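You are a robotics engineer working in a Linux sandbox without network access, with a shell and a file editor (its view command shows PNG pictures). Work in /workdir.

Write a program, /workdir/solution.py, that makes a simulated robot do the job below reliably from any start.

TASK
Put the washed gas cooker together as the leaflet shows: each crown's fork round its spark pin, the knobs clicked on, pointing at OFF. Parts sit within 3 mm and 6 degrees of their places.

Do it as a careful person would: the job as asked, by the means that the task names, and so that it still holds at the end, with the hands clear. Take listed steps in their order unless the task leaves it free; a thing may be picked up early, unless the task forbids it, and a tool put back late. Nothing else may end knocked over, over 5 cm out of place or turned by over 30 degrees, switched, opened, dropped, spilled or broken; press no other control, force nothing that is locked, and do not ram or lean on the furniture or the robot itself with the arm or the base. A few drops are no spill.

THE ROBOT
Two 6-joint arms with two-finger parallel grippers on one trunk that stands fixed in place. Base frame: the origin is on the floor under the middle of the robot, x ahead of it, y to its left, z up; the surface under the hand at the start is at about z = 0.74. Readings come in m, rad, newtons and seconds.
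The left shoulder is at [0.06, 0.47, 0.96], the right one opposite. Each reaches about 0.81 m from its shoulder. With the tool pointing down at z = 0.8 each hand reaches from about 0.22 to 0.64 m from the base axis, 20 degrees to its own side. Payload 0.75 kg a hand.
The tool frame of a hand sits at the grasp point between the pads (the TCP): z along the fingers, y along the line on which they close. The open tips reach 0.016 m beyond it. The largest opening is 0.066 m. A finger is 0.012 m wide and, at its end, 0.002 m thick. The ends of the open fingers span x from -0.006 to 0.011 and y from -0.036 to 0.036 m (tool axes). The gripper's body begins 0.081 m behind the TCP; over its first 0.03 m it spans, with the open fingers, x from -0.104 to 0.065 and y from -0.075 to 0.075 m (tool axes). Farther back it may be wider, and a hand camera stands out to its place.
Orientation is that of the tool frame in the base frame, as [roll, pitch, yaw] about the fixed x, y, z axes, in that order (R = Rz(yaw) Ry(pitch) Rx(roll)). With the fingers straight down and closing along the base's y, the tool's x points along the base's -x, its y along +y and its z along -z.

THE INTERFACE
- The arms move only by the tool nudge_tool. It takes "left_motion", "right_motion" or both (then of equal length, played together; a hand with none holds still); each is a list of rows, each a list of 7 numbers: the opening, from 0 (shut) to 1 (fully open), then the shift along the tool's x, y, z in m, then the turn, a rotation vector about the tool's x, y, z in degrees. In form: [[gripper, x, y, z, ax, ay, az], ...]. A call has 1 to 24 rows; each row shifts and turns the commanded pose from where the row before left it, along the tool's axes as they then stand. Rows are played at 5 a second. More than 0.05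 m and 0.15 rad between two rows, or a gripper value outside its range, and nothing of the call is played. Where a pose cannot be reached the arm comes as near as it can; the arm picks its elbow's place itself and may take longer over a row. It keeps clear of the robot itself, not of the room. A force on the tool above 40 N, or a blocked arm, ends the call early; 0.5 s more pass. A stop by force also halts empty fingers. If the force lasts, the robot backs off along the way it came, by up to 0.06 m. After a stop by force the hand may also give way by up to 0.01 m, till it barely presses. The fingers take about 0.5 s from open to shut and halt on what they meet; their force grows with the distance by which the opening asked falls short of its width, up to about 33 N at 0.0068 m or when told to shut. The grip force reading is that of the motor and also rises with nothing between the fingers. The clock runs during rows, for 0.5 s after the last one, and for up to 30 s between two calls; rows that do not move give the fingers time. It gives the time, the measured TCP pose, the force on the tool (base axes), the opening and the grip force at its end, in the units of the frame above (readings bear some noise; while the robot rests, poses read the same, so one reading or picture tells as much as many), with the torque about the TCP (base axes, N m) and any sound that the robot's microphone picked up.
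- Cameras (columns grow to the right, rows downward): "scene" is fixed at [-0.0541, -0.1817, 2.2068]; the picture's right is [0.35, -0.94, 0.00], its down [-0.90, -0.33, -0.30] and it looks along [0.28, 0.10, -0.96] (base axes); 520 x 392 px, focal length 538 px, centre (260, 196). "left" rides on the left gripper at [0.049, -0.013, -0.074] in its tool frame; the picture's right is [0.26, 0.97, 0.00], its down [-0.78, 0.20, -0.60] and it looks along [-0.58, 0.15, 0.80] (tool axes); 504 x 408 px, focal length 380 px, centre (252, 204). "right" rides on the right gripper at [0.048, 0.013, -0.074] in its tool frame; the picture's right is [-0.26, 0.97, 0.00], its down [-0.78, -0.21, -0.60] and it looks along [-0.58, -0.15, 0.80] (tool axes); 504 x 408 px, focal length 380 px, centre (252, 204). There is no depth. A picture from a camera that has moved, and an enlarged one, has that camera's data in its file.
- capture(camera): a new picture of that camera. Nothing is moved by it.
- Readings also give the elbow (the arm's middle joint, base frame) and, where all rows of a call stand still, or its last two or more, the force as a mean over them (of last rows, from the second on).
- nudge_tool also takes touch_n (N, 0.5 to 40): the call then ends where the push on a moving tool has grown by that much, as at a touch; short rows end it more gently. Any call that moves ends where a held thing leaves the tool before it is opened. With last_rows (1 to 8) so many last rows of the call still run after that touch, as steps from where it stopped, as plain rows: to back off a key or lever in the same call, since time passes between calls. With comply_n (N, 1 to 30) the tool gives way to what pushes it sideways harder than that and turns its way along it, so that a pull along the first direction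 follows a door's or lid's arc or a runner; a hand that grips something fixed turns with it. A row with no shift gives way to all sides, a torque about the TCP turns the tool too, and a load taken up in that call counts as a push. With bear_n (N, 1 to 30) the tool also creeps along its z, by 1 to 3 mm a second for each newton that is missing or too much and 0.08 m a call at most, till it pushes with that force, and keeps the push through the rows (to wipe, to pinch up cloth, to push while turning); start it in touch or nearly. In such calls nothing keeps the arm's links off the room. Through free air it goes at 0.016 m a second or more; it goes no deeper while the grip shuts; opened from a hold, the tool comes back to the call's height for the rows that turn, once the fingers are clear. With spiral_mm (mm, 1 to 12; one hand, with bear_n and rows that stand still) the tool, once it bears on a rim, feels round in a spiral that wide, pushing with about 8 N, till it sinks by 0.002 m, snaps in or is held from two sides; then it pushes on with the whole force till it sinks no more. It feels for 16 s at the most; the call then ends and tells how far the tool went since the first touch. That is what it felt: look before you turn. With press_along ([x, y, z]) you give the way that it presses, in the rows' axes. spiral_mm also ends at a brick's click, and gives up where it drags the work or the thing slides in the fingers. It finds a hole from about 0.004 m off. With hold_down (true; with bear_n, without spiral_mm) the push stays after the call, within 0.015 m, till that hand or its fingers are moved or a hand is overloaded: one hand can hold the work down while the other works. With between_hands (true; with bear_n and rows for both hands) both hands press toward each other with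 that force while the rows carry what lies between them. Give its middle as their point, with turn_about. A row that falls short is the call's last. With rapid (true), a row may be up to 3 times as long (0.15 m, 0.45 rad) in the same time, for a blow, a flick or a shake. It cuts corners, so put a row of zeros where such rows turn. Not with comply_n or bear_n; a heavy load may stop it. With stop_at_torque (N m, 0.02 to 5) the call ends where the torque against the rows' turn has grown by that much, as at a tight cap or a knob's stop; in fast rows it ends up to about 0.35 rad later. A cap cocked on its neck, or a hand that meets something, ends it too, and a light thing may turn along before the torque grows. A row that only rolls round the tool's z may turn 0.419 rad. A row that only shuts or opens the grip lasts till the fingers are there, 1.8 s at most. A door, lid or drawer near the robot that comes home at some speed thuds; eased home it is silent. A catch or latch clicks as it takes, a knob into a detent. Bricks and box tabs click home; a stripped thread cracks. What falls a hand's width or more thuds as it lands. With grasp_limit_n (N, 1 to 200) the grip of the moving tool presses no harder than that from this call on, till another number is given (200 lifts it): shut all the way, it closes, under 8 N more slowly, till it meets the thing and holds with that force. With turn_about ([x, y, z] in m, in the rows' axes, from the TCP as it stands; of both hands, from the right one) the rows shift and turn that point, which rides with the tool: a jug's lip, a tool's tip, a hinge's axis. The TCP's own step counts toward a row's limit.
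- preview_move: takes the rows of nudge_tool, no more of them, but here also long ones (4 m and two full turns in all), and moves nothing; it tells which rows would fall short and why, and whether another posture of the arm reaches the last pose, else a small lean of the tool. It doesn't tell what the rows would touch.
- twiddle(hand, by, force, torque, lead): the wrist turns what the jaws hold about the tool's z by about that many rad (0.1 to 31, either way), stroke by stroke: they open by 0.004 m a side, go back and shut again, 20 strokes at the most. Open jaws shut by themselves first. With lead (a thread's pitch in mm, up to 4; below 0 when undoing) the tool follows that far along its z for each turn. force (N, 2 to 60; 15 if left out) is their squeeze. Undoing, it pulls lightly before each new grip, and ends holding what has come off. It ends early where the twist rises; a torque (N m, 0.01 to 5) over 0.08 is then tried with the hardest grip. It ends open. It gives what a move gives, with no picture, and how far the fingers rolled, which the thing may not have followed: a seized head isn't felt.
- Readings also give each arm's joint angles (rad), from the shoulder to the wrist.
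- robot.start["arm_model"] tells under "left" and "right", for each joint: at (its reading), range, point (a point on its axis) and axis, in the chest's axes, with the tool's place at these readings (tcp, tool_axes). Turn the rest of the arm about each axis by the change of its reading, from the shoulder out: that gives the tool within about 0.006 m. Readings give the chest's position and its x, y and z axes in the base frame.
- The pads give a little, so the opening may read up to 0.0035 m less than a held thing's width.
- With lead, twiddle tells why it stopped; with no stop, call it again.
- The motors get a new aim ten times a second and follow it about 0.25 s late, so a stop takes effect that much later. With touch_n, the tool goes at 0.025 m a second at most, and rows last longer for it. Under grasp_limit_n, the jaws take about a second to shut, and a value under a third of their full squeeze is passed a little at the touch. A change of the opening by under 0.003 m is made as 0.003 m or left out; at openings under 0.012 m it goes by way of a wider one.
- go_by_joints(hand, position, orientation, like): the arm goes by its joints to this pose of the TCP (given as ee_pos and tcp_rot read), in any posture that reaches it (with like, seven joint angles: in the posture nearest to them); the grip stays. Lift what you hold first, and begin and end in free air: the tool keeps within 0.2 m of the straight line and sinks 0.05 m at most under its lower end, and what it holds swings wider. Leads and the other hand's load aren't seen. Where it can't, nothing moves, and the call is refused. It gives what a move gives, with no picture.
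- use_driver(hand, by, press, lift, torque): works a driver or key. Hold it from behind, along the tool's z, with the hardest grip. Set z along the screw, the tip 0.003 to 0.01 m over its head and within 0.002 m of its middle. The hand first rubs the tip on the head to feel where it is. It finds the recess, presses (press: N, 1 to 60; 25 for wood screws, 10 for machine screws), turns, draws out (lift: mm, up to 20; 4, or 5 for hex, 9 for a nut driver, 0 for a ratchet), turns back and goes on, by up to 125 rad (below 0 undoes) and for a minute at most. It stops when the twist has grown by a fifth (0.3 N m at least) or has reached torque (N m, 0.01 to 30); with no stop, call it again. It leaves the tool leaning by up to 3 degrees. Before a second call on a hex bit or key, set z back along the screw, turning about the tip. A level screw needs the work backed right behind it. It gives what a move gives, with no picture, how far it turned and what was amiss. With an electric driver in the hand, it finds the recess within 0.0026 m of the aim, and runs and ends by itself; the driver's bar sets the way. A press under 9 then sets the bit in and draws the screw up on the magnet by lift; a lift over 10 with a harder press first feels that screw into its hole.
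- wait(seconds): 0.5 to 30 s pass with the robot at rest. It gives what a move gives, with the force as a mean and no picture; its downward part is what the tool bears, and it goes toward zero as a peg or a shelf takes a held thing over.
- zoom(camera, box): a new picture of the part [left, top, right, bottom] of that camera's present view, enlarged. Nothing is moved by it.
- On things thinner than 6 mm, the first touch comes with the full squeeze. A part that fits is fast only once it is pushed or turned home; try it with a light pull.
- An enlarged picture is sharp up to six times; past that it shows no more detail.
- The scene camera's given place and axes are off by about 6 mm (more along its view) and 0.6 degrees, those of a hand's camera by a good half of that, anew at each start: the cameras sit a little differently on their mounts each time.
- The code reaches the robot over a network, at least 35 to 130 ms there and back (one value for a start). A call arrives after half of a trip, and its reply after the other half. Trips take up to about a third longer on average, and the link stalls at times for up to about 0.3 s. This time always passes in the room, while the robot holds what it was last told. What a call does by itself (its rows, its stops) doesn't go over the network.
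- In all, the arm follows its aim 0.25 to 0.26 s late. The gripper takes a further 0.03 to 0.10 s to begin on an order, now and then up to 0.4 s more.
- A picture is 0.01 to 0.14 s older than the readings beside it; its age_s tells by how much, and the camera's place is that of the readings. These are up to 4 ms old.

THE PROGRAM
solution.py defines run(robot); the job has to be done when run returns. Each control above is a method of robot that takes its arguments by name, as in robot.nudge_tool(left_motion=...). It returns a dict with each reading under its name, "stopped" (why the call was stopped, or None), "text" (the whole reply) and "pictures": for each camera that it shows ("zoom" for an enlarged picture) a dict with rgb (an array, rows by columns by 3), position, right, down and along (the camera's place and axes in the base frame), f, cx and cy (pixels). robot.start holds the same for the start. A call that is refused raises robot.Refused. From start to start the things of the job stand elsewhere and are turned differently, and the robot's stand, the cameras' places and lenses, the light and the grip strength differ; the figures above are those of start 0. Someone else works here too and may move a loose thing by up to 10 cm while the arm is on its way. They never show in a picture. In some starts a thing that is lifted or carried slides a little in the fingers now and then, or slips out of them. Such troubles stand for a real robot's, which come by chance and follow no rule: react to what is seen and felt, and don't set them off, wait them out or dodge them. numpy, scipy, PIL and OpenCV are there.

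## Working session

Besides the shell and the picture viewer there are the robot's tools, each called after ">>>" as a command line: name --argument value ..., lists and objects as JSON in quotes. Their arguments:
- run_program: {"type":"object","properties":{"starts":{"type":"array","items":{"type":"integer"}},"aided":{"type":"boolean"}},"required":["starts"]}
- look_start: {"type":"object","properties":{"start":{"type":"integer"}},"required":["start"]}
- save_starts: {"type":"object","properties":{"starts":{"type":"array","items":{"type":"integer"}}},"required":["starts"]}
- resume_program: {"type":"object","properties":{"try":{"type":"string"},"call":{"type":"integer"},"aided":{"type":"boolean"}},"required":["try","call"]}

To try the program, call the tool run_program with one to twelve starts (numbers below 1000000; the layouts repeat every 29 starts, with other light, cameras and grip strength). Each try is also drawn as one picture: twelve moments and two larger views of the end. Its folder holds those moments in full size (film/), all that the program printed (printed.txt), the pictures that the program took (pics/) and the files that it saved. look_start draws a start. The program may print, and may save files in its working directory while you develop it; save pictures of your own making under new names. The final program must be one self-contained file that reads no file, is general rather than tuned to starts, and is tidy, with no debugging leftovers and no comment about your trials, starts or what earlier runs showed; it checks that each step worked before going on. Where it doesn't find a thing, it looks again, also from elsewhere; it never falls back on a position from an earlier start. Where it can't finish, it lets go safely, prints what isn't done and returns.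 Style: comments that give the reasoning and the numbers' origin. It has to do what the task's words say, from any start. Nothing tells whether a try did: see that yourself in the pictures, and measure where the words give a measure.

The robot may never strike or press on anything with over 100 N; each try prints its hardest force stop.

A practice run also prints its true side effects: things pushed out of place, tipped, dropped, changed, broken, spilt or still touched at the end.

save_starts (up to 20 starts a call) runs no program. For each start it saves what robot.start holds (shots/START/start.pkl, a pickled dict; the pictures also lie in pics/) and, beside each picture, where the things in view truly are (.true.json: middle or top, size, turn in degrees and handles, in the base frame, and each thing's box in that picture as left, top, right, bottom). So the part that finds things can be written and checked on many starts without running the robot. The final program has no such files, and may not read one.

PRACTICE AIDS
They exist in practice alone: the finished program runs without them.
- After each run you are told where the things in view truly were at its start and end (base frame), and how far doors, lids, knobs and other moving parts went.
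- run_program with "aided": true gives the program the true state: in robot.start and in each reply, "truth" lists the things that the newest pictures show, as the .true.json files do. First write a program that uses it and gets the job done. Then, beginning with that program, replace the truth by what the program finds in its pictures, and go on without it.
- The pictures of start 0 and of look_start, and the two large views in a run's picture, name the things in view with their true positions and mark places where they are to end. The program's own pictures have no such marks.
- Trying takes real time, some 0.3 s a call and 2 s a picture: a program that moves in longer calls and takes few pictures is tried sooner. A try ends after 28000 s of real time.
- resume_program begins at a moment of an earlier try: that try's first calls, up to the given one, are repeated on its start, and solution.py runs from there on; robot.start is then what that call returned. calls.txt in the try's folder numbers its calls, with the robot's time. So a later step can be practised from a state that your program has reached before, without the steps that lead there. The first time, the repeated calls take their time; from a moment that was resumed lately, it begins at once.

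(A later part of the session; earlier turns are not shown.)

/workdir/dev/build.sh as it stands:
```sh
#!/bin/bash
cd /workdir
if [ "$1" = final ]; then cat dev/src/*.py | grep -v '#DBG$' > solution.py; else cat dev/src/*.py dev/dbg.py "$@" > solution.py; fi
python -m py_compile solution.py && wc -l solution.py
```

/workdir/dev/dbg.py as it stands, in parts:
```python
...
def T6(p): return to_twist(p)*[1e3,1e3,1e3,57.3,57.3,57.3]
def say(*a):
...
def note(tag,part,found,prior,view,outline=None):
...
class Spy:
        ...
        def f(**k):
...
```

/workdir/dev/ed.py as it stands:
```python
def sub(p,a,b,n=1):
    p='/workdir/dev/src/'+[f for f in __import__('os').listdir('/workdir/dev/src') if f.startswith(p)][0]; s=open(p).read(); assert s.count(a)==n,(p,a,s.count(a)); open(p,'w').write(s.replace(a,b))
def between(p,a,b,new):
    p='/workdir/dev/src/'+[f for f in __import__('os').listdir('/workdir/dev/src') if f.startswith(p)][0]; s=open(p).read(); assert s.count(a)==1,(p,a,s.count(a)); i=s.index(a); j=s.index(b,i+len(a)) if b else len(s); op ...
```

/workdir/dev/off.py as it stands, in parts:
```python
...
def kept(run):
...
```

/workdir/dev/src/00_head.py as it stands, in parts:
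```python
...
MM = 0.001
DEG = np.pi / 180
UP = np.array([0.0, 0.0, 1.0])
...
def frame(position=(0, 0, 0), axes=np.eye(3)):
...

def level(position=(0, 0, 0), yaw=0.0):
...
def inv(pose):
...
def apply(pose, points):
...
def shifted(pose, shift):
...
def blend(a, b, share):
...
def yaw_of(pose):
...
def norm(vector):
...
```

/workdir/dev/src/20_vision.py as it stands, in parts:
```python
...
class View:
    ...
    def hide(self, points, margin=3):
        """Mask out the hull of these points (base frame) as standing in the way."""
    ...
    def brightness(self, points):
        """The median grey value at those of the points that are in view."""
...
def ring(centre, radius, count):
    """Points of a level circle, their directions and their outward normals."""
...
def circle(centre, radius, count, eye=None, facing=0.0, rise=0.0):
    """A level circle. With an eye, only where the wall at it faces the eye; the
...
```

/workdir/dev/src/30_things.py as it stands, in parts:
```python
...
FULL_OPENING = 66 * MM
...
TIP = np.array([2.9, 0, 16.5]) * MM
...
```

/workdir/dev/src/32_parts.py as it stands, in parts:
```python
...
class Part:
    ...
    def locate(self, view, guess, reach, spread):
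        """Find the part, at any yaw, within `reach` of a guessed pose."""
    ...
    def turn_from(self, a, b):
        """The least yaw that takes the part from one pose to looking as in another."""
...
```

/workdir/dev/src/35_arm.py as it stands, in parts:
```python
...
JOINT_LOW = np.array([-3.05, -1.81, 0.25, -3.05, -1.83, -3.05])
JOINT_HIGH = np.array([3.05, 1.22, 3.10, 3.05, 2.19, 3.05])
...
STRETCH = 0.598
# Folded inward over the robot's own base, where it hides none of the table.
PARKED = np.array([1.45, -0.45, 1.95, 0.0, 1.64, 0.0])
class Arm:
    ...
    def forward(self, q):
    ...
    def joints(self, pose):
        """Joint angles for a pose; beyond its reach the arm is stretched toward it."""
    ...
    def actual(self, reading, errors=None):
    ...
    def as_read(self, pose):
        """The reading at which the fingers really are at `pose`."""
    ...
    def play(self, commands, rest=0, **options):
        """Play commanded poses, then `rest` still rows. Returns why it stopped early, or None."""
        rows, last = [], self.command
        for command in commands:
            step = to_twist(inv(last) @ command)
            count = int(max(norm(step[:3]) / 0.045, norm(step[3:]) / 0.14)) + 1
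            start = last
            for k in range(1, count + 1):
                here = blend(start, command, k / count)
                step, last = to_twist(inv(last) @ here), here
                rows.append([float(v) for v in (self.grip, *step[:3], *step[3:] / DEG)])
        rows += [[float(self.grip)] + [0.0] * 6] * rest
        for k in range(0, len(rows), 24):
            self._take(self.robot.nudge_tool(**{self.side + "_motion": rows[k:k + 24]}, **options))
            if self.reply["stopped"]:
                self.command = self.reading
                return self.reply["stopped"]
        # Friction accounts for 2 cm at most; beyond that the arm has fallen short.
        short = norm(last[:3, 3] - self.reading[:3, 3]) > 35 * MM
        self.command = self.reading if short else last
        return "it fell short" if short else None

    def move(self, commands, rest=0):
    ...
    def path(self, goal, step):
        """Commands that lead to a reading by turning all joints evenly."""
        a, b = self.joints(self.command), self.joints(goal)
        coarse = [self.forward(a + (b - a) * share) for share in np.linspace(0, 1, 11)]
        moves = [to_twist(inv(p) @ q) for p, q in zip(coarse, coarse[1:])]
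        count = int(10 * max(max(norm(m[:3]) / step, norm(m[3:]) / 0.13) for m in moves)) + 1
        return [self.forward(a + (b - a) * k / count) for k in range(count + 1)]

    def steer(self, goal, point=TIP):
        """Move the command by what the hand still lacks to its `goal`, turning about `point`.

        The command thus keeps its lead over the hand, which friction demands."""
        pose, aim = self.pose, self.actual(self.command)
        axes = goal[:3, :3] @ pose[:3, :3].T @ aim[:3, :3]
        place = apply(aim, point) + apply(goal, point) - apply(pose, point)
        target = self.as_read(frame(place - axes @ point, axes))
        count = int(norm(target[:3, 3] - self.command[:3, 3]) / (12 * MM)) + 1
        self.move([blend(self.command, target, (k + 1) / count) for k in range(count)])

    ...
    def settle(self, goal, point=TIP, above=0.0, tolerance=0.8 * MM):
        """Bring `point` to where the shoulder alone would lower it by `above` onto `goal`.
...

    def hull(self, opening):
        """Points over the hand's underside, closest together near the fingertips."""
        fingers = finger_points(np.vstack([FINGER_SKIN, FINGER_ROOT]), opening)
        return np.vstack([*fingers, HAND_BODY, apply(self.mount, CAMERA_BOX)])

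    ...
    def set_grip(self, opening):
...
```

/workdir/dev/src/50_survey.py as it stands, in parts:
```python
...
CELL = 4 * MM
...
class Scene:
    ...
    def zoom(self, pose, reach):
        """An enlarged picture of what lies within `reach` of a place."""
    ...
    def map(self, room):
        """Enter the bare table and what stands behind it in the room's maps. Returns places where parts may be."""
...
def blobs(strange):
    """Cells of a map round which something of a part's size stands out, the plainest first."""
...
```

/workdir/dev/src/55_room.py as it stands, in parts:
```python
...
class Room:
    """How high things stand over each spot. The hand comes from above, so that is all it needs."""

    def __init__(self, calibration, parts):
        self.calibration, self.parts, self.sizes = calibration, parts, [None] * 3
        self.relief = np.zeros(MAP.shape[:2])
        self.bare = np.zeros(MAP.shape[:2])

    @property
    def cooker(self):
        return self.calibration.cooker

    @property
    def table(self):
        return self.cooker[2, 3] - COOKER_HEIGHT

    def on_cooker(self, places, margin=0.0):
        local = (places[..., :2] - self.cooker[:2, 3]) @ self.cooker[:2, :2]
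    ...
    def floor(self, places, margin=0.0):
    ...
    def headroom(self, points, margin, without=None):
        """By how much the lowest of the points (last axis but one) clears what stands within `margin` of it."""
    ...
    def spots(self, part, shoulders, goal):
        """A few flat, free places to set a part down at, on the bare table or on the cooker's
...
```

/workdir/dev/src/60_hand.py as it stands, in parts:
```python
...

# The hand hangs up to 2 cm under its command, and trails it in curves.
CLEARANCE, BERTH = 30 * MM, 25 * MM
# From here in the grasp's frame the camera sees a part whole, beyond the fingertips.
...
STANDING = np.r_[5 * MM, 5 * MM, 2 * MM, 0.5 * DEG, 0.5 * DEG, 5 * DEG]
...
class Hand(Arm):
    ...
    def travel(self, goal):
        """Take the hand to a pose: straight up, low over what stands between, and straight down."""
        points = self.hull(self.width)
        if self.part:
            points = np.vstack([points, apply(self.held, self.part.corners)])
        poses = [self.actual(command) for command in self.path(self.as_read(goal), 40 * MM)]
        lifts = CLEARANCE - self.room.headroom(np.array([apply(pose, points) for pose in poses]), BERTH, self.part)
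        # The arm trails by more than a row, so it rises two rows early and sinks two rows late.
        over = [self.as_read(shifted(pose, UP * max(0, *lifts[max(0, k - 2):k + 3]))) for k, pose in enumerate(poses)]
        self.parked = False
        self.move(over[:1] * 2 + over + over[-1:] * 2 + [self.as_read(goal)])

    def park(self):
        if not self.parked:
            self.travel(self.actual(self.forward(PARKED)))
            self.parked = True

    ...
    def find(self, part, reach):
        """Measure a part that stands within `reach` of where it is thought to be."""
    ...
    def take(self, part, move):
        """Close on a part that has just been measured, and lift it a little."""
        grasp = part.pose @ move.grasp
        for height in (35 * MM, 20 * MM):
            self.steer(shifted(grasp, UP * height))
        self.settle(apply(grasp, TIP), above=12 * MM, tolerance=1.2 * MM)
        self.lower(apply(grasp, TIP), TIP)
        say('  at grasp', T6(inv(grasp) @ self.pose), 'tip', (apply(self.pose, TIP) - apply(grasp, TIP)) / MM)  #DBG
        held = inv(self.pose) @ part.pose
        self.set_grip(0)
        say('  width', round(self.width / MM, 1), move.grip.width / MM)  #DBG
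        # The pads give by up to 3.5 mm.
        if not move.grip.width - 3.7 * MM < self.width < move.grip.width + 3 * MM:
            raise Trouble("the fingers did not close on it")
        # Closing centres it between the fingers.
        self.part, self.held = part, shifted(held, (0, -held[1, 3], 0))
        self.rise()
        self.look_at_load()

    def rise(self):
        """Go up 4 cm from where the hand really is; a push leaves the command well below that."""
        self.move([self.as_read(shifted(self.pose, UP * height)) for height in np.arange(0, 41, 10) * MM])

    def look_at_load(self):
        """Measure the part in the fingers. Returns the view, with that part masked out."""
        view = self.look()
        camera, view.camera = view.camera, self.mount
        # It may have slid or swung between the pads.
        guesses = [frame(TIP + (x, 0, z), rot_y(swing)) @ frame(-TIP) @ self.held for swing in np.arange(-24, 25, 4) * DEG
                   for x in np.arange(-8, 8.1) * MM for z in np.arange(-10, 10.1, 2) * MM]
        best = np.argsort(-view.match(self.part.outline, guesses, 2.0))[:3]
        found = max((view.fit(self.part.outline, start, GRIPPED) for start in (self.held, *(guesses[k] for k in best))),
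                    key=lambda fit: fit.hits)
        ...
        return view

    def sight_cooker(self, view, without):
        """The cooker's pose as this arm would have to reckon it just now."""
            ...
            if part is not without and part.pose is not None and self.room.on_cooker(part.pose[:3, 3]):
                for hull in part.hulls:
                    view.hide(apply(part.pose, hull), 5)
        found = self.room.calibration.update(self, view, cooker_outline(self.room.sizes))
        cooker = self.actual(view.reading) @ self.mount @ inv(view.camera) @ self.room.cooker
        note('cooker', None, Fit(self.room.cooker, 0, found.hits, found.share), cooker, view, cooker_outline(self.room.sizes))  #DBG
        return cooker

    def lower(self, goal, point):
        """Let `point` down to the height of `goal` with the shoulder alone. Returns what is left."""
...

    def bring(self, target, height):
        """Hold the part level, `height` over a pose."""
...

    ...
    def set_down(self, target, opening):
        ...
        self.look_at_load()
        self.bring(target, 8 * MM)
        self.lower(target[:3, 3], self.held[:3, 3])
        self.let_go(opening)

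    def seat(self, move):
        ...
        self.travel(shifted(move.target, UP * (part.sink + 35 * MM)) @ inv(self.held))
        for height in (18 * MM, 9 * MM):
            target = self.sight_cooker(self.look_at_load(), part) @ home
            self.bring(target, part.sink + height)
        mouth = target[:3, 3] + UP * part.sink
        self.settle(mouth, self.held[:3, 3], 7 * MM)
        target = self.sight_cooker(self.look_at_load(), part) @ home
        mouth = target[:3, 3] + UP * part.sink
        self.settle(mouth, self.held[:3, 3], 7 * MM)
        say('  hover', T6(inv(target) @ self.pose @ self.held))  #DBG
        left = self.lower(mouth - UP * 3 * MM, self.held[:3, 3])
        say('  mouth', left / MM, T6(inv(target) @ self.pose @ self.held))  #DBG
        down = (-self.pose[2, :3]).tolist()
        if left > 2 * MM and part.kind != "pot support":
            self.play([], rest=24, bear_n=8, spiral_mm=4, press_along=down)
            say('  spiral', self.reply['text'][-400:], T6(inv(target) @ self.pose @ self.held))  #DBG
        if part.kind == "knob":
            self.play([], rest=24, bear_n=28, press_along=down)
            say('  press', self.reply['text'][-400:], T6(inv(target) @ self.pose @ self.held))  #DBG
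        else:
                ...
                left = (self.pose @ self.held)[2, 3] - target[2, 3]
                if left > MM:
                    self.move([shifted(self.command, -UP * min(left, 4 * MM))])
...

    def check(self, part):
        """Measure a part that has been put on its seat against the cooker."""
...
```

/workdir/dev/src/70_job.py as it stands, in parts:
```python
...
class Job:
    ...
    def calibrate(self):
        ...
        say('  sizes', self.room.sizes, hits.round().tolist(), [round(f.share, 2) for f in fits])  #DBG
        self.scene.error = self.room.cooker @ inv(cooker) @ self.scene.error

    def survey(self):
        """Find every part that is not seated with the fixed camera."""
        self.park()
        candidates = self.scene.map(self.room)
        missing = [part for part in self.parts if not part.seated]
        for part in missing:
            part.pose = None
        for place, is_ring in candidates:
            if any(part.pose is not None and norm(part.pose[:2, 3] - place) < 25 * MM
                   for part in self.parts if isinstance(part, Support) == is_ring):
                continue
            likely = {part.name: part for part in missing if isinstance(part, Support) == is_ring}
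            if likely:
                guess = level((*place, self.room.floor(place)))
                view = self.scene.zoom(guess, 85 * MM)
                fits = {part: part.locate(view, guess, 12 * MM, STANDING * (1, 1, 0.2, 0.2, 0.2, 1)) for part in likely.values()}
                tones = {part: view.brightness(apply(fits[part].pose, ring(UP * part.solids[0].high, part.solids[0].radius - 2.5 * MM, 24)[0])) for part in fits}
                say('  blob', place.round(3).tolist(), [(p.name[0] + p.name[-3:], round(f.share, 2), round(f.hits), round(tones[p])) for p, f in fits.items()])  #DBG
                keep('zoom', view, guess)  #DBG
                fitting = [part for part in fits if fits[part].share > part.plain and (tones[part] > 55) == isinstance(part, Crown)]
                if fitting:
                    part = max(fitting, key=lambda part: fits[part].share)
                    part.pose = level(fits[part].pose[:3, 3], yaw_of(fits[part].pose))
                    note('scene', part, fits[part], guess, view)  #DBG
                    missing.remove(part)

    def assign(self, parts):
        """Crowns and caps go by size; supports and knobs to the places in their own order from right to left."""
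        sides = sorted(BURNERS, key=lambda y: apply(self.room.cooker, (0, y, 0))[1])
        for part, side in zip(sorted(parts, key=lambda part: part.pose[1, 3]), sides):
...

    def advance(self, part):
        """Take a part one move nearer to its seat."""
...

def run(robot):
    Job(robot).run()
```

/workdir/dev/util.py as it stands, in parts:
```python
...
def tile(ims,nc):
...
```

```bash
cd /workdir/dev; python - <<'EOF'
from ed import *
between('35','    def steer(self','    def hull(','''    def follow(self, poses):
        """Take the fingers through some poses, leading the shoulder wherever it rises."""
        commands, last, lead = [], self.joints(self.reading)[1], 0.0
        for pose in poses:
            q = self.joints(self.as_read(pose))
            if abs(q[1] - last) > 0.1 * DEG:
                last, lead = q[1], SHOULDER_LAG * (q[1] < last)
            commands.append(self.forward(q - lead * np.eye(6)[1]))
        self.move(commands)

    def steer(self, goal, point=TIP):
        """Move the command by what the hand still lacks to its `goal`, turning about `point`.

        The command thus keeps its lead over the hand, which friction demands."""
        pose, aim = self.pose, self.actual(self.command)
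        axes = goal[:3, :3] @ pose[:3, :3].T @ aim[:3, :3]
        place = apply(aim, point) + apply(goal, point) - apply(pose, point)
        target = self.as_read(frame(place - axes @ point, axes))
        count = int(norm(target[:3, 3] - self.command[:3, 3]) / (12 * MM)) + 1
        self.move([blend(self.command, target, (k + 1) / count) for k in range(count)])

    def descend(self, point, goal, end, tolerance):
        """Let `point` (in the hand) down toward the place `goal`, until it is `end` over it
        or bears on something. Returns how high over the goal it has got.

        Reversing the shoulder takes 2 cm of command, so it only ever goes down. Waist
        and elbow follow closely; they aim so that the shoulder's arc passes through the goal."""
        free, last = 4.0, np.inf
        for step in range(30):
            q, here = self.joints(self.reading), apply(self.pose, point)
            slopes = np.array([apply(self.actual(self.forward(q + 1e-4 * axis)), point) - here
                               for axis in np.eye(6)[:3]]).T / 1e-4
            height = here[2] - goal[2]
            turns = np.linalg.solve(slopes, goal - here + UP * min(height, 0))
            outward = slopes[:, 2] - slopes[:, 1] * slopes[2, 2] / slopes[2, 1]
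            due = abs(turns) * (norm(slopes[:, 0]), 0, norm(outward)) > tolerance
            say(f'    de {(here - goal) / MM} f{self.force[2]:.0f} {"w" * int(due[0])}{"e" * int(due[2])}')  #DBG
            # The upward force read while it still sinks is friction; 5 N on top of that is a touch.
            if step and last - height > MM:
                free = max(free, min(self.force[2], 9.0))
            elif self.force[2] > free + 5:
                break
            # It waits 6 mm short of the goal until the aim is good.
            waiting = due.any() and step < 16 and height > 2 * MM
            if height < end + 0.7 * MM and not waiting:
                break
            turns *= 0.9 * due
            down = np.clip(height - (max(end, 6 * MM) if waiting else end), 0, 4 * MM)
            turns[1] = max(0, (down + slopes[2, 2] * turns[2]) / -slopes[2, 1])
            self.move([self.forward(np.clip(self.joints(self.command) + np.r_[turns, 0, 0, 0], JOINT_LOW, JOINT_HIGH))])
            last = height
        return apply(self.pose, point)[2] - goal[2]

''')
sub('35','''        # Friction accounts for 2 cm at most; beyond that the arm has fallen short.
        short = norm(last[:3, 3] - self.reading[:3, 3]) > 35 * MM''','''        # Friction accounts for up to 4 cm; well beyond that the arm has fallen short.
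        short = norm(last[:3, 3] - self.reading[:3, 3]) > 70 * MM''')
sub('35','''        """Commands that lead to a reading by turning all joints evenly."""
        a, b = self.joints(self.command), self.joints(goal)''','''        """Poses that lead to a goal by turning all joints evenly."""
        a, b = self.joints(self.reading), self.joints(self.as_read(goal))''')
sub('35',"return [self.forward(a + (b - a) * k / count) for k in range(count + 1)]","return [self.actual(self.forward(a + (b - a) * k / count)) for k in range(count + 1)]")
sub('35',"# Folded inward","# Against its friction and the arm's weight, a rising shoulder stays this far behind its command.\nSHOULDER_LAG = 2 * DEG\n# Folded inward")
sub('40','''    @property
    def cooker(self):''','''    def anchor(self):
        """Keep the cooker where it is reckoned to be, so that all further news goes to the arms."""
        links = self.covariance[:, :4]
        self.covariance = self.covariance - links @ np.linalg.solve(links[:4], links.T)

    @property
    def cooker(self):''')
sub('70',"        self.scene.error = ","        self.calibration.anchor()\n        self.scene.error = ")
between('60','        poses = [self.actual(command)','    def park(','''        poses = self.path(goal, 40 * MM)
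        lifts = CLEARANCE - self.room.headroom(np.array([apply(pose, points) for pose in poses]), BERTH, self.part)
        # The arm trails by more than a row, so it rises two rows early and sinks two rows late.
        over = [shifted(pose, UP * max(0, *lifts[max(0, k - 2):k + 3])) for k, pose in enumerate(poses)]
        self.parked = False
        self.follow(over[:1] * 2 + over + over[-1:] * 2 + [goal])

''')
sub('60','''# The hand hangs up to 2 cm under its command, and trails it in curves.
CLEARANCE, BERTH = 30 * MM, 25 * MM''','''# On its way the hand strays up to 1.5 cm from the path.
CLEARANCE, BERTH = 25 * MM, 25 * MM''')
sub('60','''        self.settle(apply(grasp, TIP), above=12 * MM, tolerance=1.2 * MM)
        self.lower(apply(grasp, TIP), TIP)
''','''        self.descend(TIP, apply(grasp, TIP), 0.0, 1.5 * MM)
''')
between('60','        """Go up 4 cm','    def look_at_load','''        self.follow([shifted(self.pose, UP * height) for height in np.arange(3, 34, 10) * MM])

''')
between('60','    def lower(','    def bring','')
sub('60',"        self.lower(target[:3, 3], self.held[:3, 3])\n","        self.descend(self.held[:3, 3], target[:3, 3], -MM, 4 * MM)\n")
sub('60',"self.bring(target, 8 * MM)","self.bring(target, 12 * MM)")
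between('60','        for height in (18 * MM, 9 * MM):','        down = (','''        target = self.sight_cooker(self.look_at_load(), part) @ home
        for height in (22 * MM, 14 * MM):
            self.bring(target, part.sink + height)
        self.descend(self.held[:3, 3], target[:3, 3] + UP * part.sink, 9 * MM, 2 * MM)
        target = self.sight_cooker(self.look_at_load(), part) @ home
        say('  hover', T6(inv(target) @ self.pose @ self.held))  #DBG
        left = self.descend(self.held[:3, 3], target[:3, 3] + UP * part.sink, -4 * MM, 0.7 * MM)
        say('  mouth', left / MM, T6(inv(target) @ self.pose @ self.held))  #DBG
''')
sub('60',"if left > 2 * MM and","if left > -2.5 * MM and")
sub('60',"say('  spiral', self.reply['text'][-400:],","say('  spiral', self.force,")
sub('60',"say('  press', self.reply['text'][-400:],","say('  press', [k for k in self.reply if 'left' not in k and 'right' not in k], self.reply['text'][:200], self.force,")
sub('60',"                if left > MM:","                if left > 2 * MM and self.force[2] < 9:")
between('60','        for hull in part.hulls:\n            view.hide(apply(found.pose','        off = ','''        for hull in part.hulls:
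            view.hide(apply(found.pose, hull))
        in_view = inv(view.camera) @ found.pose
        self.sight_cooker(view, part)
        part.pose = view.camera @ in_view
''')
EOF
cat > lg.sh <<'EOF'
#!/bin/bash
# lg.sh RUN [from-pattern] [grep -v pattern]
d=$(ls -d /workdir/runs/$1* | tail -1)
sed -n "/${2:-final cost\|relay cost}/,\$p" $d/log.txt | tr -s ' ' | sed 's/\[ /[/g' | grep -v '^ File\|^ *[~^]*$' | awk '/^ de /{l=l"|"substr($0,5); next} {if(l){print " de" l; l=""}; print}' | grep -v "${3:-xxxx}" | cut -c1-${4:-400}
EOF
cd ..; dev/build.sh
```

```text
1459 solution.py
```

>>> run_program --starts '[3]' --aided true

```text
start 3: the program ran to its end; ended at 151 s after 113 calls; force stops 0; side effects: none; picture: runs/018_start3/film.png
truly, at the start (base frame, m): table-top gas cooker middle [0.392, 0.108, 0.781], turned -90.0 degrees; large flame crown middle [0.591, 0.053, 0.75], turned -73.0 degrees; large flame cap middle [0.613, -0.086, 0.746], turned -177.0 degrees; round pot support middle [0.365, 0.467, 0.763], turned 176.0 degrees; small flame crown middle [0.582, 0.348, 0.75], turned 63.0 degrees; small flame cap middle [0.638, 0.17, 0.746], turned -71.0 degrees; round pot support middle [0.56, 0.509, 0.763], turned 132.0 degrees; medium flame crown middle [0.645, 0.249, 0.75], turned 115.0 degrees; medium flame cap middle [0.562, 0.163, 0.746], turned -105.0 degrees; round pot support middle [0.346, -0.352, 0.763], turned -12.0 degrees; gas knob middle [0.462, -0.224, 0.753], turned 86.0 degrees; gas knob middle [0.385, -0.212, 0.753], turned -45.0 degrees; gas knob middle [0.59, -0.211, 0.753], turned -145.0 degrees
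truly, at the end (base frame, m): table-top gas cooker middle [0.392, 0.108, 0.781], turned -90.0 degrees; large flame crown middle [0.591, 0.053, 0.75], turned -73.0 degrees; large flame cap middle [0.613, -0.086, 0.746], turned -177.0 degrees; round pot support middle [0.365, 0.467, 0.763], turned 176.0 degrees; small flame crown middle [0.409, 0.108, 0.815], turned -88.0 degrees; small flame cap middle [0.638, 0.17, 0.746], turned -71.0 degrees; round pot support middle [0.56, 0.509, 0.763], turned 132.0 degrees; medium flame crown middle [0.628, 0.344, 0.75], turned 115.0 degrees; medium flame cap middle [0.562, 0.163, 0.746], turned -105.0 degrees; round pot support middle [0.346, -0.352, 0.763], turned -12.0 degrees; gas knob middle [0.462, -0.224, 0.753], turned 86.0 degrees; gas knob middle [0.385, -0.212, 0.753], turned -45.0 degrees; gas knob middle [0.59, -0.211, 0.753], turned -145.0 degrees; leaflet middle [0.814, 0.154, 0.873], turned -89.0 degrees
Traceback (most recent call last):
  File "solution.py", line 1455, in run
    try: _run(Spy(robot))
         ~~~~^^^^^^^^^^^^
  File "solution.py", line 1425, in run
    Job(robot).run()
    ~~~~~~~~~~~~~~^^
  File "solution.py", line 1420, in run
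    self.advance(part)
    ~~~~~~~~~~~~^^^^^^
  File "solution.py", line 1402, in advance
    hand.find(part, 20 * MM)
    ~~~~~~~~~^^^^^^^^^^^^^^^
  File "solution.py", line 1175, in find
    raise Trouble("it is not where it was")
<run_path>.Trouble: it is not where it was
```

```bash
cd /workdir/dev; python - <<'EOF'
from ed import *
between('70','    def survey(self):','    def assign(','''    def survey(self):
        """Look for every part whose place is unknown with the fixed camera."""
        self.park()
        candidates = self.scene.map(self.room)

        def is_at(part, place, is_ring):
            return part.pose is not None and isinstance(part, Support) == is_ring and norm(part.pose[:2, 3] - place) < 25 * MM

        for part in self.parts:
            if part.pose is not None and not self.room.on_cooker(part.pose[:3, 3]):
                if not any(is_at(part, *candidate) for candidate in candidates):
                    part.pose = None
        for place, is_ring in candidates:
            likely = {part.name: part for part in self.parts if part.pose is None and isinstance(part, Support) == is_ring}
            if likely and not any(is_at(part, place, is_ring) for part in self.parts):
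                self.identify(level((*place, self.room.floor(place))), likely.values())

    def identify(self, guess, parts):
        view = self.scene.zoom(guess, 85 * MM)
        fits = {part: part.locate(view, guess, 12 * MM, STANDING * (1, 1, 0.2, 0.2, 0.2, 1)) for part in parts}
        tones = {part: view.brightness(apply(fits[part].pose, ring(UP * part.solids[0].high, part.solids[0].radius - 2.5 * MM, 24)[0])) for part in fits}
        say('  blob', guess[:2, 3] / MM, [(p.name[0] + p.name[-3:], round(f.share, 2), round(f.hits), round(tones[p])) for p, f in fits.items()])  #DBG
        fitting = [part for part in fits if fits[part].share > part.plain and (tones[part] > 60) == isinstance(part, Crown)]
        if fitting:
            part = max(fitting, key=lambda part: fits[part].share)
            part.pose = level(fits[part].pose[:3, 3], yaw_of(fits[part].pose))
            note('scene', part, fits[part], guess, view)  #DBG

''')
between('70','        hand.find(part, 20 * MM)','def run(robot)','''        expected = part.pose
        hand.find(part, 20 * MM)
        if norm((part.pose - expected)[:3, 3]) > 8 * MM or abs(part.turn_from(expected, part.pose)) > 8 * DEG:
            return
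        hand.take(part, move)
        if final:
            hand.seat(move)
            hand.check(part)
        else:
            hand.set_down(move.target, move.grip.opening)
            hand.find(part, 8 * MM)

    def recover(self, part):
        """Free the hands, and look afresh for the part that gave trouble."""
        for hand in self.hands:
            if hand.part and hand.width > 2 * MM:
                spot = self.room.spots(hand.part, [hand.shoulder], hand.pose[:3, 3])[0]
                hand.set_down(level(spot, yaw_of(hand.pose @ hand.held)), FULL_OPENING)
            hand.part = None
            if hand.grip < 1:
                hand.set_grip(FULL_OPENING)
        part.pose = None
        self.survey()

    def run(self):
        self.calibrate()
        self.survey()
        for kind in (Crown, Cap, Support, Knob):
            parts = [part for part in self.parts if isinstance(part, kind)]
            self.assign(parts)
            for part in parts:
                for _ in range(6):
                    try:
                        if not part.seated:
                            self.advance(part)
                    except Trouble as trouble:
                        say('TROUBLE', part.name, trouble)  #DBG
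                        self.recover(part)
        self.park()


''')
EOF
cd ..; dev/build.sh; dev/lg.sh 018 | head -22
```

```text
1480 solution.py
small crown left final cost 0.1 lean 0 grip 0 t=37
 [10/c82] find small crown share 0.58 hits 242 [0.4 -2.9 0.5 -0.3 -0.1 -3.8]
 de|[0.5 1.6 20.3] f3 we|[6.5 0.2 16.5] f3 w|[6.2 -0.6 12. ] f3 e|[5.6 -0.4 9.8] f4 e|[3.4 -0.2 6.3] f4 |[1.5 0.2 3.4] f4 |[-0.8 0.8 -1.8] f3 
 at grasp [0.2 0.8 1.8 -0.7 1.1 0.4] tip [-0.8 0.8 -1.8]
 width 40.3 42.0
 [11/c93] held small crown share 0.50 hits 188 [0.4 0.5 1.7 -0.3 0. 1.8]
 [12/c96] held small crown share 0.40 hits 151 [0. 0.1 0.1 0.1 0. 0.2]
 [13/c96] cooker share 0.76 hits 143 [-0. -1.2 -0.6 -0.1 0.3 0.1]
 de|[-0.4 0.7 14.6] f3 e|[-1.5 1.6 6.3] f3 e|[1.8 -2.2 5.8] f0 
 [14/c101] held small crown share 0.48 hits 180 [-0.1 0.2 0.2 0.7 0.3 2.2]
 [15/c101] cooker share 0.71 hits 64 [0.1 -0.5 -0.3 -0.1 -0.1 0. ]
 hover [1.7 -1.6 15.2 1. 0. 2. ]
 de|[1.8 -1.6 6.2] f0 |[2.2 -1.5 4.1] f1 e|[1.3 -0.6 2.1] f4 |[1. 0.2 0.7] f4 w|[0.6 1.1 -3.2] f4 w|[0.7 1.2 -4.2] f4 w
 mouth -4.2 [0.7 1.2 4.8 1.8 0.2 1.9]
 sink [0.7 1.1 1.8 1.9 0.2 1.9] [2.3 -0.5 6.7]
 [16/c111] check small crown share 0.56 hits 226 [-0.9 -0.8 -1.5 -1.5 -1. -0.7]
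 [17/c111] cooker share 0.79 hits 218 [-0. -0.7 0.3 0. 0.1 0. ]
 OFF SEAT [-0.2 -0.1 1.1 0.5 -0.5] 1.2
medium crown left relay cost 3.1 lean 15 grip 0 t=142
 [18/c113] find medium crown share 0.04 hits 14 [-7.3 26.3 0.9 0.1 -0.1 104.4]
Traceback (most recent call last):
```

>>> run_program --starts '[3]' --aided true

```text
start 3: the program ran to its end; ended at 423 s after 351 calls; force stops 0; side effects: none; picture: runs/019_start3/film.png
truly, at the start (base frame, m): table-top gas cooker middle [0.392, 0.108, 0.781], turned -90.0 degrees; large flame crown middle [0.591, 0.053, 0.75], turned -73.0 degrees; large flame cap middle [0.613, -0.086, 0.746], turned -177.0 degrees; round pot support middle [0.365, 0.467, 0.763], turned 176.0 degrees; small flame crown middle [0.582, 0.348, 0.75], turned 63.0 degrees; small flame cap middle [0.638, 0.17, 0.746], turned -71.0 degrees; round pot support middle [0.56, 0.509, 0.763], turned 132.0 degrees; medium flame crown middle [0.645, 0.249, 0.75], turned 115.0 degrees; medium flame cap middle [0.562, 0.163, 0.746], turned -105.0 degrees; round pot support middle [0.346, -0.352, 0.763], turned -12.0 degrees; gas knob middle [0.462, -0.224, 0.753], turned 86.0 degrees; gas knob middle [0.385, -0.212, 0.753], turned -45.0 degrees; gas knob middle [0.59, -0.211, 0.753], turned -145.0 degrees
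truly, at the end (base frame, m): table-top gas cooker middle [0.392, 0.108, 0.781], turned -90.0 degrees; large flame crown middle [0.407, 0.274, 0.815], turned -88.0 degrees; large flame cap middle [0.401, 0.274, 0.826], turned -112.0 degrees; round pot support middle [0.365, 0.467, 0.763], turned 176.0 degrees; small flame crown middle [0.409, 0.109, 0.815], turned -88.0 degrees; small flame cap middle [0.403, 0.109, 0.826], turned -90.0 degrees; round pot support middle [0.56, 0.509, 0.763], turned 132.0 degrees; medium flame crown middle [0.41, -0.057, 0.815], turned -91.0 degrees; medium flame cap middle [0.405, -0.058, 0.826], turned -134.0 degrees; round pot support middle [0.346, -0.352, 0.763], turned -12.0 degrees; gas knob middle [0.462, -0.224, 0.753], turned 86.0 degrees; gas knob middle [0.385, -0.212, 0.753], turned -45.0 degrees; gas knob middle [0.59, -0.211, 0.753], turned -145.0 degrees; leaflet middle [0.814, 0.154, 0.873], turned -89.0 degrees
", line 1446, in run
    Job(robot).run()
    ~~~~~~~~~~~~~~^^
  File "solution.py", line 1433, in run
    self.assign(parts)
    ~~~~~~~~~~~^^^^^^^
  File "solution.py", line 1388, in assign
    for part, side in zip(sorted(parts, key=lambda part: part.pose[1, 3]), sides):
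                          ~~~~~~^^^^^^^^^^^^^^^^^^^^^^^^^^^^^^^^^^^^^^^^^
  File "solution.py", line 1388, in <lambda>
    for part, side in zip(sorted(parts, key=lambda part: part.pose[1, 3]), sides):
                                                         ~~~~~~~~~^^^^^^
TypeError: 'NoneType' object is not subscriptable
```

```bash
cd /workdir; grep "port" runs/019*/log.txt | head -5; dev/lg.sh 019 "" "held\|cooker\|width" | head -70
```

```text
  blob [550. 504.] [('port', 0.55, 168, 22)]
  [9/c42] scene pot support share 0.55 hits 168 [-0.5  4.2 -0.3  0.  -0.  42. ]
  blob [ 338. -348.] [('port', 0.36, 112, 39)]
  blob [254. 692.] [('port', 0.07, 20, 138)]
  blob [870. 704.] [('port', 0.05, 16, 109)]
small crown left final cost 0.1 lean 0 grip 0 t=37
 [10/c83] find small crown share 0.60 hits 249 [0.7 -2.9 0.7 -0.3 -0.1 -3.7]
 de|[-0.2 0.9 20.7] f3 e|[6.2 -0.3 16.6] f3 |[5.8 -0.2 13.2] f4 |[4.8 -0.1 7.9] f3 e|[4.4 0.2 7.2] f3 |[3.9 0.4 5.1] f2 e|[1.9 0.8 2.4] f3 |[1.2 1.1 0.9] f4 |[1.1 1.2 0.5] f3 
 at grasp [-1.7 0.5 -0.5 -0.6 1. 0.1] tip [1.1 1.2 0.5]
 de|[-0.9 -0.3 12.9] f4 e|[-0.8 1.5 6.3] f2 e|[1.8 -1.1 5.6] f2 
 hover [1.8 -1.2 14.9 0.3 1. 1.6]
 de|[1.8 -1.2 5.9] f2 |[2.9 -2.4 5.1] f4 e|[0.9 -0.3 2. ] f5 |[0.5 1.1 0. ] f6 w|[0.9 1.5 -3.6] f4 w
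 mouth -3.6 [0.9 1.5 5.4 1. 1.4 1.5]
 sink [0.9 1.4 1.6 1.1 1.4 1.5] [0.7 0.3 5.3]
 [16/c113] check small crown share 0.56 hits 230 [-0.8 -0.5 -0.7 -0.5 -2.1 -1.6]
 OFF SEAT [-0. 0.7 1. 0.5 -0.5] -0.11
medium crown left relay cost 3.1 lean 15 grip 0 t=142
 [18/c115] find medium crown share 0.59 hits 254 [-0.9 -1.4 -0.7 -0.1 -0.2 0.9]
 de|[0.6 -0.6 21. ] f3 e|[4.6 -1.7 16.7] f3 |[5.6 -1.3 15.2] f4 |[5.2 -0.9 12.2] f4 |[3.3 -0.3 7.7] f4 |[1.3 1.6 1.3] f3 w|[1.3 1.6 1.1] f4 w|[1.4 -0.8 0.7] f4 
 at grasp [-1.9 -0.5 -0.2 -0.1 0.7 0. ] tip [1.4 -0.8 0.7]
 de|[2.7 -6.2 35.4] f4 |[2.2 -5.9 29.9] f3 |[1.3 -5.3 26.4] f4 |[0.5 -3.9 21.6] f4 |[-0.3 -2.8 16.8] f2 |[-1. -1.3 11.4] f1 |[-2.3 -0.7 8.2] f4 |[-3.6 1.6 2. ] f1 |[-3.6 1.6 0.8] f4 |[-3.5 1.5 0.7] f6 |[-2.8 0.3 0.6] f6 |[-2.9 0.4 0.6] f6 |[-2.9 0.3 0.6] f8 |[-2.8 0.3 0.5] f10 
 [21/c147] find medium crown share 0.52 hits 225 [0.1 0.6 -0.1 -0. 0.4 -0.6]
medium crown right final cost 0.2 lean 0 grip 0 t=96
 [22/c150] find medium crown share 0.55 hits 205 [-3.1 2.3 1.3 0.1 -0.2 -1.3]
 de|[0.5 2. 20.4] f5 e|[-0.5 0.8 12.5] f3 e|[-0.5 1. 6.3] f0 |[-1.1 1. 2.9] f0 |[-1.7 0.5 0.5] f0 w
 at grasp [-1.7 0.5 -0.5 -1.5 0.7 -0. ] tip [-1.7 0.5 0.5]
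 de|[3.5 3.1 19.3] f5 |[3.2 2.7 14.9] f4 |[2.8 1.9 11.3] f4 |[1.9 0.1 7. ] f0 
 hover [2.5 -0.2 16.3 0. 0.1 -0.4]
 de|[2.5 -0.1 7.3] f0 w|[2.1 -0.4 6.3] f3 w|[1.5 -0.4 5.6] f3 we|[0.5 0.9 5.4] f2 |[-0.8 0.2 4.1] f4 we|[-1.2 -0.3 0.8] f0 we|[-1.2 0.3 -0.8] f2 w|[-1.3 0.5 -5.3] f1 w
 mouth -5.33 [-1.3 0.5 3.7 -0.7 0.9 -0.1]
 sink [-1.2 0.1 2. -0.8 0.9 -0.2] [-8.2 -9.5 3.5]
 [28/c180] check medium crown share 0.61 hits 211 [1.1 -0.2 -1.4 1.1 -1.7 -0.5]
 OFF SEAT [-0.4 -0.6 0.7 0.8 -0.9] -0.82
large crown left final cost 3.0 lean 25 grip 0 t=187
 [30/c184] find large crown share 0.64 hits 255 [-0.7 -0. 0. 0.1 0.1 0.4]
 de|[-1.1 0.5 19. ] f3 e|[2. -2.7 14.9] f3 |[3.7 -3.6 14.3] f3 |[3. -2.6 11.6] f4 |[2.4 -2.5 8.7] f5 |[-0.5 -0.4 1.2] f4 |[-0.9 -0.1 -0.4] f4 
 at grasp [0.4 -0.8 0.1 -0.2 1. -0.2] tip [-0.9 -0.1 -0.4]
 de|[0.9 -2. 15.3] f4 e|[3.3 -2.6 10.5] f2 |[4.2 -2.5 9.7] f1 
 hover [4.5 -2.6 18.7 0.3 0.1 0.1]
 de|[4.6 -2.6 9.7] f1 e|[4.3 -3.7 7.8] f4 we|[2.8 -2.1 6.1] f4 we|[2.1 -1.4 5.5] f3 |[0.2 0.6 0.3] f3 |[-0.6 1.1 -2.1] f4 we|[-1. 1.5 -3.9] f4 we
 mouth -3.88 [-1. 1.5 5.1 1. 2.1 0.2]
 sink [-1.1 1.1 1.6 0.9 2.2 0.2] [0.3 0.6 4.9]
 [36/c213] check large crown share 0.61 hits 247 [0.4 -0.5 -0.9 -1. -2.4 4.3]
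 OFF SEAT [-0.9 0.5 1.2 -0. -0.1] 4.39
small cap left final cost 1.2 lean 20 grip 0 t=261
 [38/c215] find small cap share 0.93 hits 75 [1.4 2.3 -3. -0.2 -0.7 0. ]
 de|[2.4 -0.9 25.4] f4 e|[2.7 -0. 16.8] f3 e|[4.6 -0.8 13.2] f4 |[4.4 -0.7 10.8] f3 |[3.1 0.3 6.2] f3 w|[3. 0.3 5.9] f3 w|[3. 0.4 5.8] f4 w|[2. -1. 5.6] f4 |[1.6 -1. 3.1] f3 |[0.8 -1. 0.3] f5 
 at grasp [-1.5 -0.7 0.2 -0.3 0.9 0.3] tip [0.8 -1. 0.3]
 de|[-0.1 -1.6 14.5] f3 e|[-1.6 -0.4 7.9] f1 e|[-1. -1.2 6.4] f1 
 hover [-0.7 -1.4 13. 0.3 0.9 -0.1]
 de|[-1.1 -1.1 6.5] f1 we|[0.3 -2. 5. ] f0 w|[1.2 -1.3 4.9] f2 |[1.6 -1.8 3.3] f2 e|[1.6 -1.2 2.3] f4 e|[0.6 0.4 0.5] f2 |[-0.2 0.8 -0.4] f3 e|[-0.2 0.7 -0.8] f7 |[-0.9 0.6 -6.2] f5 e
 mouth -6.15 [-1. 0.3 0.4 0.8 1.9 0.2]
 [44/c248] check small cap share 0.95 hits 76 [0.7 -1.1 -0.7 -0.8 -2.5 -0. ]
 OFF SEAT [-0.6 0.1 -0.2 -0.1 -0.7] 0.0
medium cap left final cost 0.9 lean 15 grip 0 t=294
 [46/c250] find medium cap share 0.85 hits 68 [1.3 2.7 -2.6 -0.2 -0.7 -0. ]
 de|[-0.2 1.7 19.3] f3 e|[4.2 -1.1 15.6] f3 |[4.4 -0.3 11.5] f3 w|[3.2 -1.2 8.9] f4 |[2.6 -0.2 5.2] f4 |[1.4 0.5 1.7] f3 |[1.8 0.1 0.4] f4 
 at grasp [-1.9 0.8 0.1 -0.1 1.2 0.3] tip [1.8 0.1 0.4]
 de|[-0.8 0.7 16.2] f-3 e|[1.6 -2.5 21.2] f-3 |[3.1 -4.8 25.8] f-3 |[3.9 -6.4 29.9] f2 e|[2.6 -4.4 23.8] f2 |[2.1 -3.9 22.9] f3 |[1.3 -2.4 18.6] f-1 |[-0. -0.9 13.3] f-2 |[-0.4 0.1 9.3] f-1 e|[0.6 -1.6 9.3] f0 
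 hover [1.7 -1.3 15.7 -0.2 0.6 0.3]
 de|[0.8 -2. 9.2] f0 |[0.6 -1.5 5.2] f-1 |[1.2 -3. 5. ] f2 e|[-0.7 0.1 -0.6] f4 |[-0.2 -0.2 -1.4] f8 |[-0.2 -0.3 -1.5] f12 
 mouth -1.51 [-0.1 -0.4 5. 0.2 1.2 0.3]
 spiral [2.2 -5.3 2.5] [-0.5 0.4 -0.2 -0.2 -0.2 0.3]
 [52/c285] check medium cap share 0.90 hits 72 [0.8 -0.3 -0.3 0. -0.3 -0. ]
 OFF SEAT [0.1 -0.2 -0.7 -0.3 -0.5] 0.0
large cap right relay cost 4.4 lean 28 grip 0 t=227
 [54/c289] find large cap share 0.89 hits 72 [1.9 -2.9 -1.6 0.3 -0.5 0. ]
 de|[1.8 1.1 23.8] f4 e|[3.4 1.8 16.3] f4 |[4.4 2.3 14.8] f3 |[3.2 1.4 10.5] f4 |[1.2 -0.4 3. ] f5 |[1.1 -0.5 0.9] f3 |[0.9 -0.6 0.4] f4 
 at grasp [-0.9 -1. -0.1 0. 1.1 -0. ] tip [0.9 -0.6 0.4]
 de|[-0.3 0.4 12.1] f4 |[-0.8 -0.2 6.6] f4 |[-0.7 -2.4 1.7] f3 |[-0.9 -2.6 0.2] f5 |[-0.8 -2.6 0.2] f7 |[-0.5 -2.2 0.1] f6 |[-0.4 -2.1 0.1] f7 |[-0.4 -2.1 0. ] f7 |[-0.4 -2. -0.1] f12 
 [57/c315] find large cap share 0.85 hits 68 [0.3 0.9 -0.3 0.6 -0.7 -0. ]
large cap left final cost 0.0 lean 0 grip 0 t=338
 [58/c318] find large cap share 0.98 hits 78 [1.3 1.4 -0.6 0.1 -0.2 -0. ]
 de|[2.8 -2.1 21.8] f2 e|[1.7 0.8 15.2] f2 we|[3. -0.9 11.2] f3 w|[1.8 -1.8 7.2] f2 |[2.1 -2.5 6.1] f4 |[0.9 -0.4 0.9] f4 |[0.8 0. -0.7] f4 
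 at grasp [-0.9 0.8 0.8 0.3 1.7 0.3] tip [0.8 0. -0.7]
```

```bash
cd /workdir; cat > dev/t22.py <<'EOF'
from off import *
N,K=kept(sys.argv[1]); ims=[]
for tag,a in K:
    if tag=='map':
        s,f,r=a; im=np.dstack([s*255,s*255,np.maximum(s*255,f*128)]).astype(np.uint8); im[...,1]=np.where(f>0,255-r*800,im[...,1])
        for b in blobs(s): cv2.circle(im,(int((b[0][1]+.9)/CELL),int((b[0][0]-.05)/CELL)),2,(0,255,0) if b[1] else (0,0,255),-1)
        ims.append(cv2.resize(im[::-1,::-1],None,fx=1.6,fy=1.6))
d=sorted(glob.glob(f'/workdir/runs/{sys.argv[1]}*'))[-1]; P=sorted(glob.glob(d+'/pics/*scene.png')); print(P[:6])
for p in sys.argv[2:]: ims.append(cv2.imread(sorted(glob.glob(d+f'/pics/*{p}*.png'))[0]))
cv2.imwrite('dev/a.png',tile(ims,2))
EOF
ls runs/019*/pics | head -60 | tr '\n' ' '
```

```text
000_left.json 000_left.png 000_right.json 000_right.png 000_scene.json 000_scene.png 004_scene.json 004_scene.png 005_zoom.json 005_zoom.png 007_left.json 007_left.png 010_left.json 010_left.png 012_left.json 012_left.png 016_left.json 016_left.png 019_left.json 019_left.png 021_left.json 021_left.png 025_right.json 025_right.png 028_right.json 028_right.png 030_right.json 030_right.png 034_right.json 034_right.png 037_right.json 037_right.png 039_right.json 039_right.png 042_scene.json 042_scene.png 043_zoom.json 043_zoom.png 044_zoom.json 044_zoom.png 045_zoom.json 045_zoom.png 046_zoom.json 046_zoom.png 047_zoom.json 047_zoom.png 048_zoom.json 048_zoom.png 049_zoom.json 049_zoom.png 050_zoom.json 050_zoom.png 051_zoom.json 051_zoom.png 052_zoom.json 052_zoom.png 053_zoom.json 053_zoom.png 054_zoom.json 054_zoom.png 
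```

```bash
cd /workdir; python dev/t22.py 019 042_scene 052_zoom 051_zoom >/dev/null
```

```text
(no output)
```

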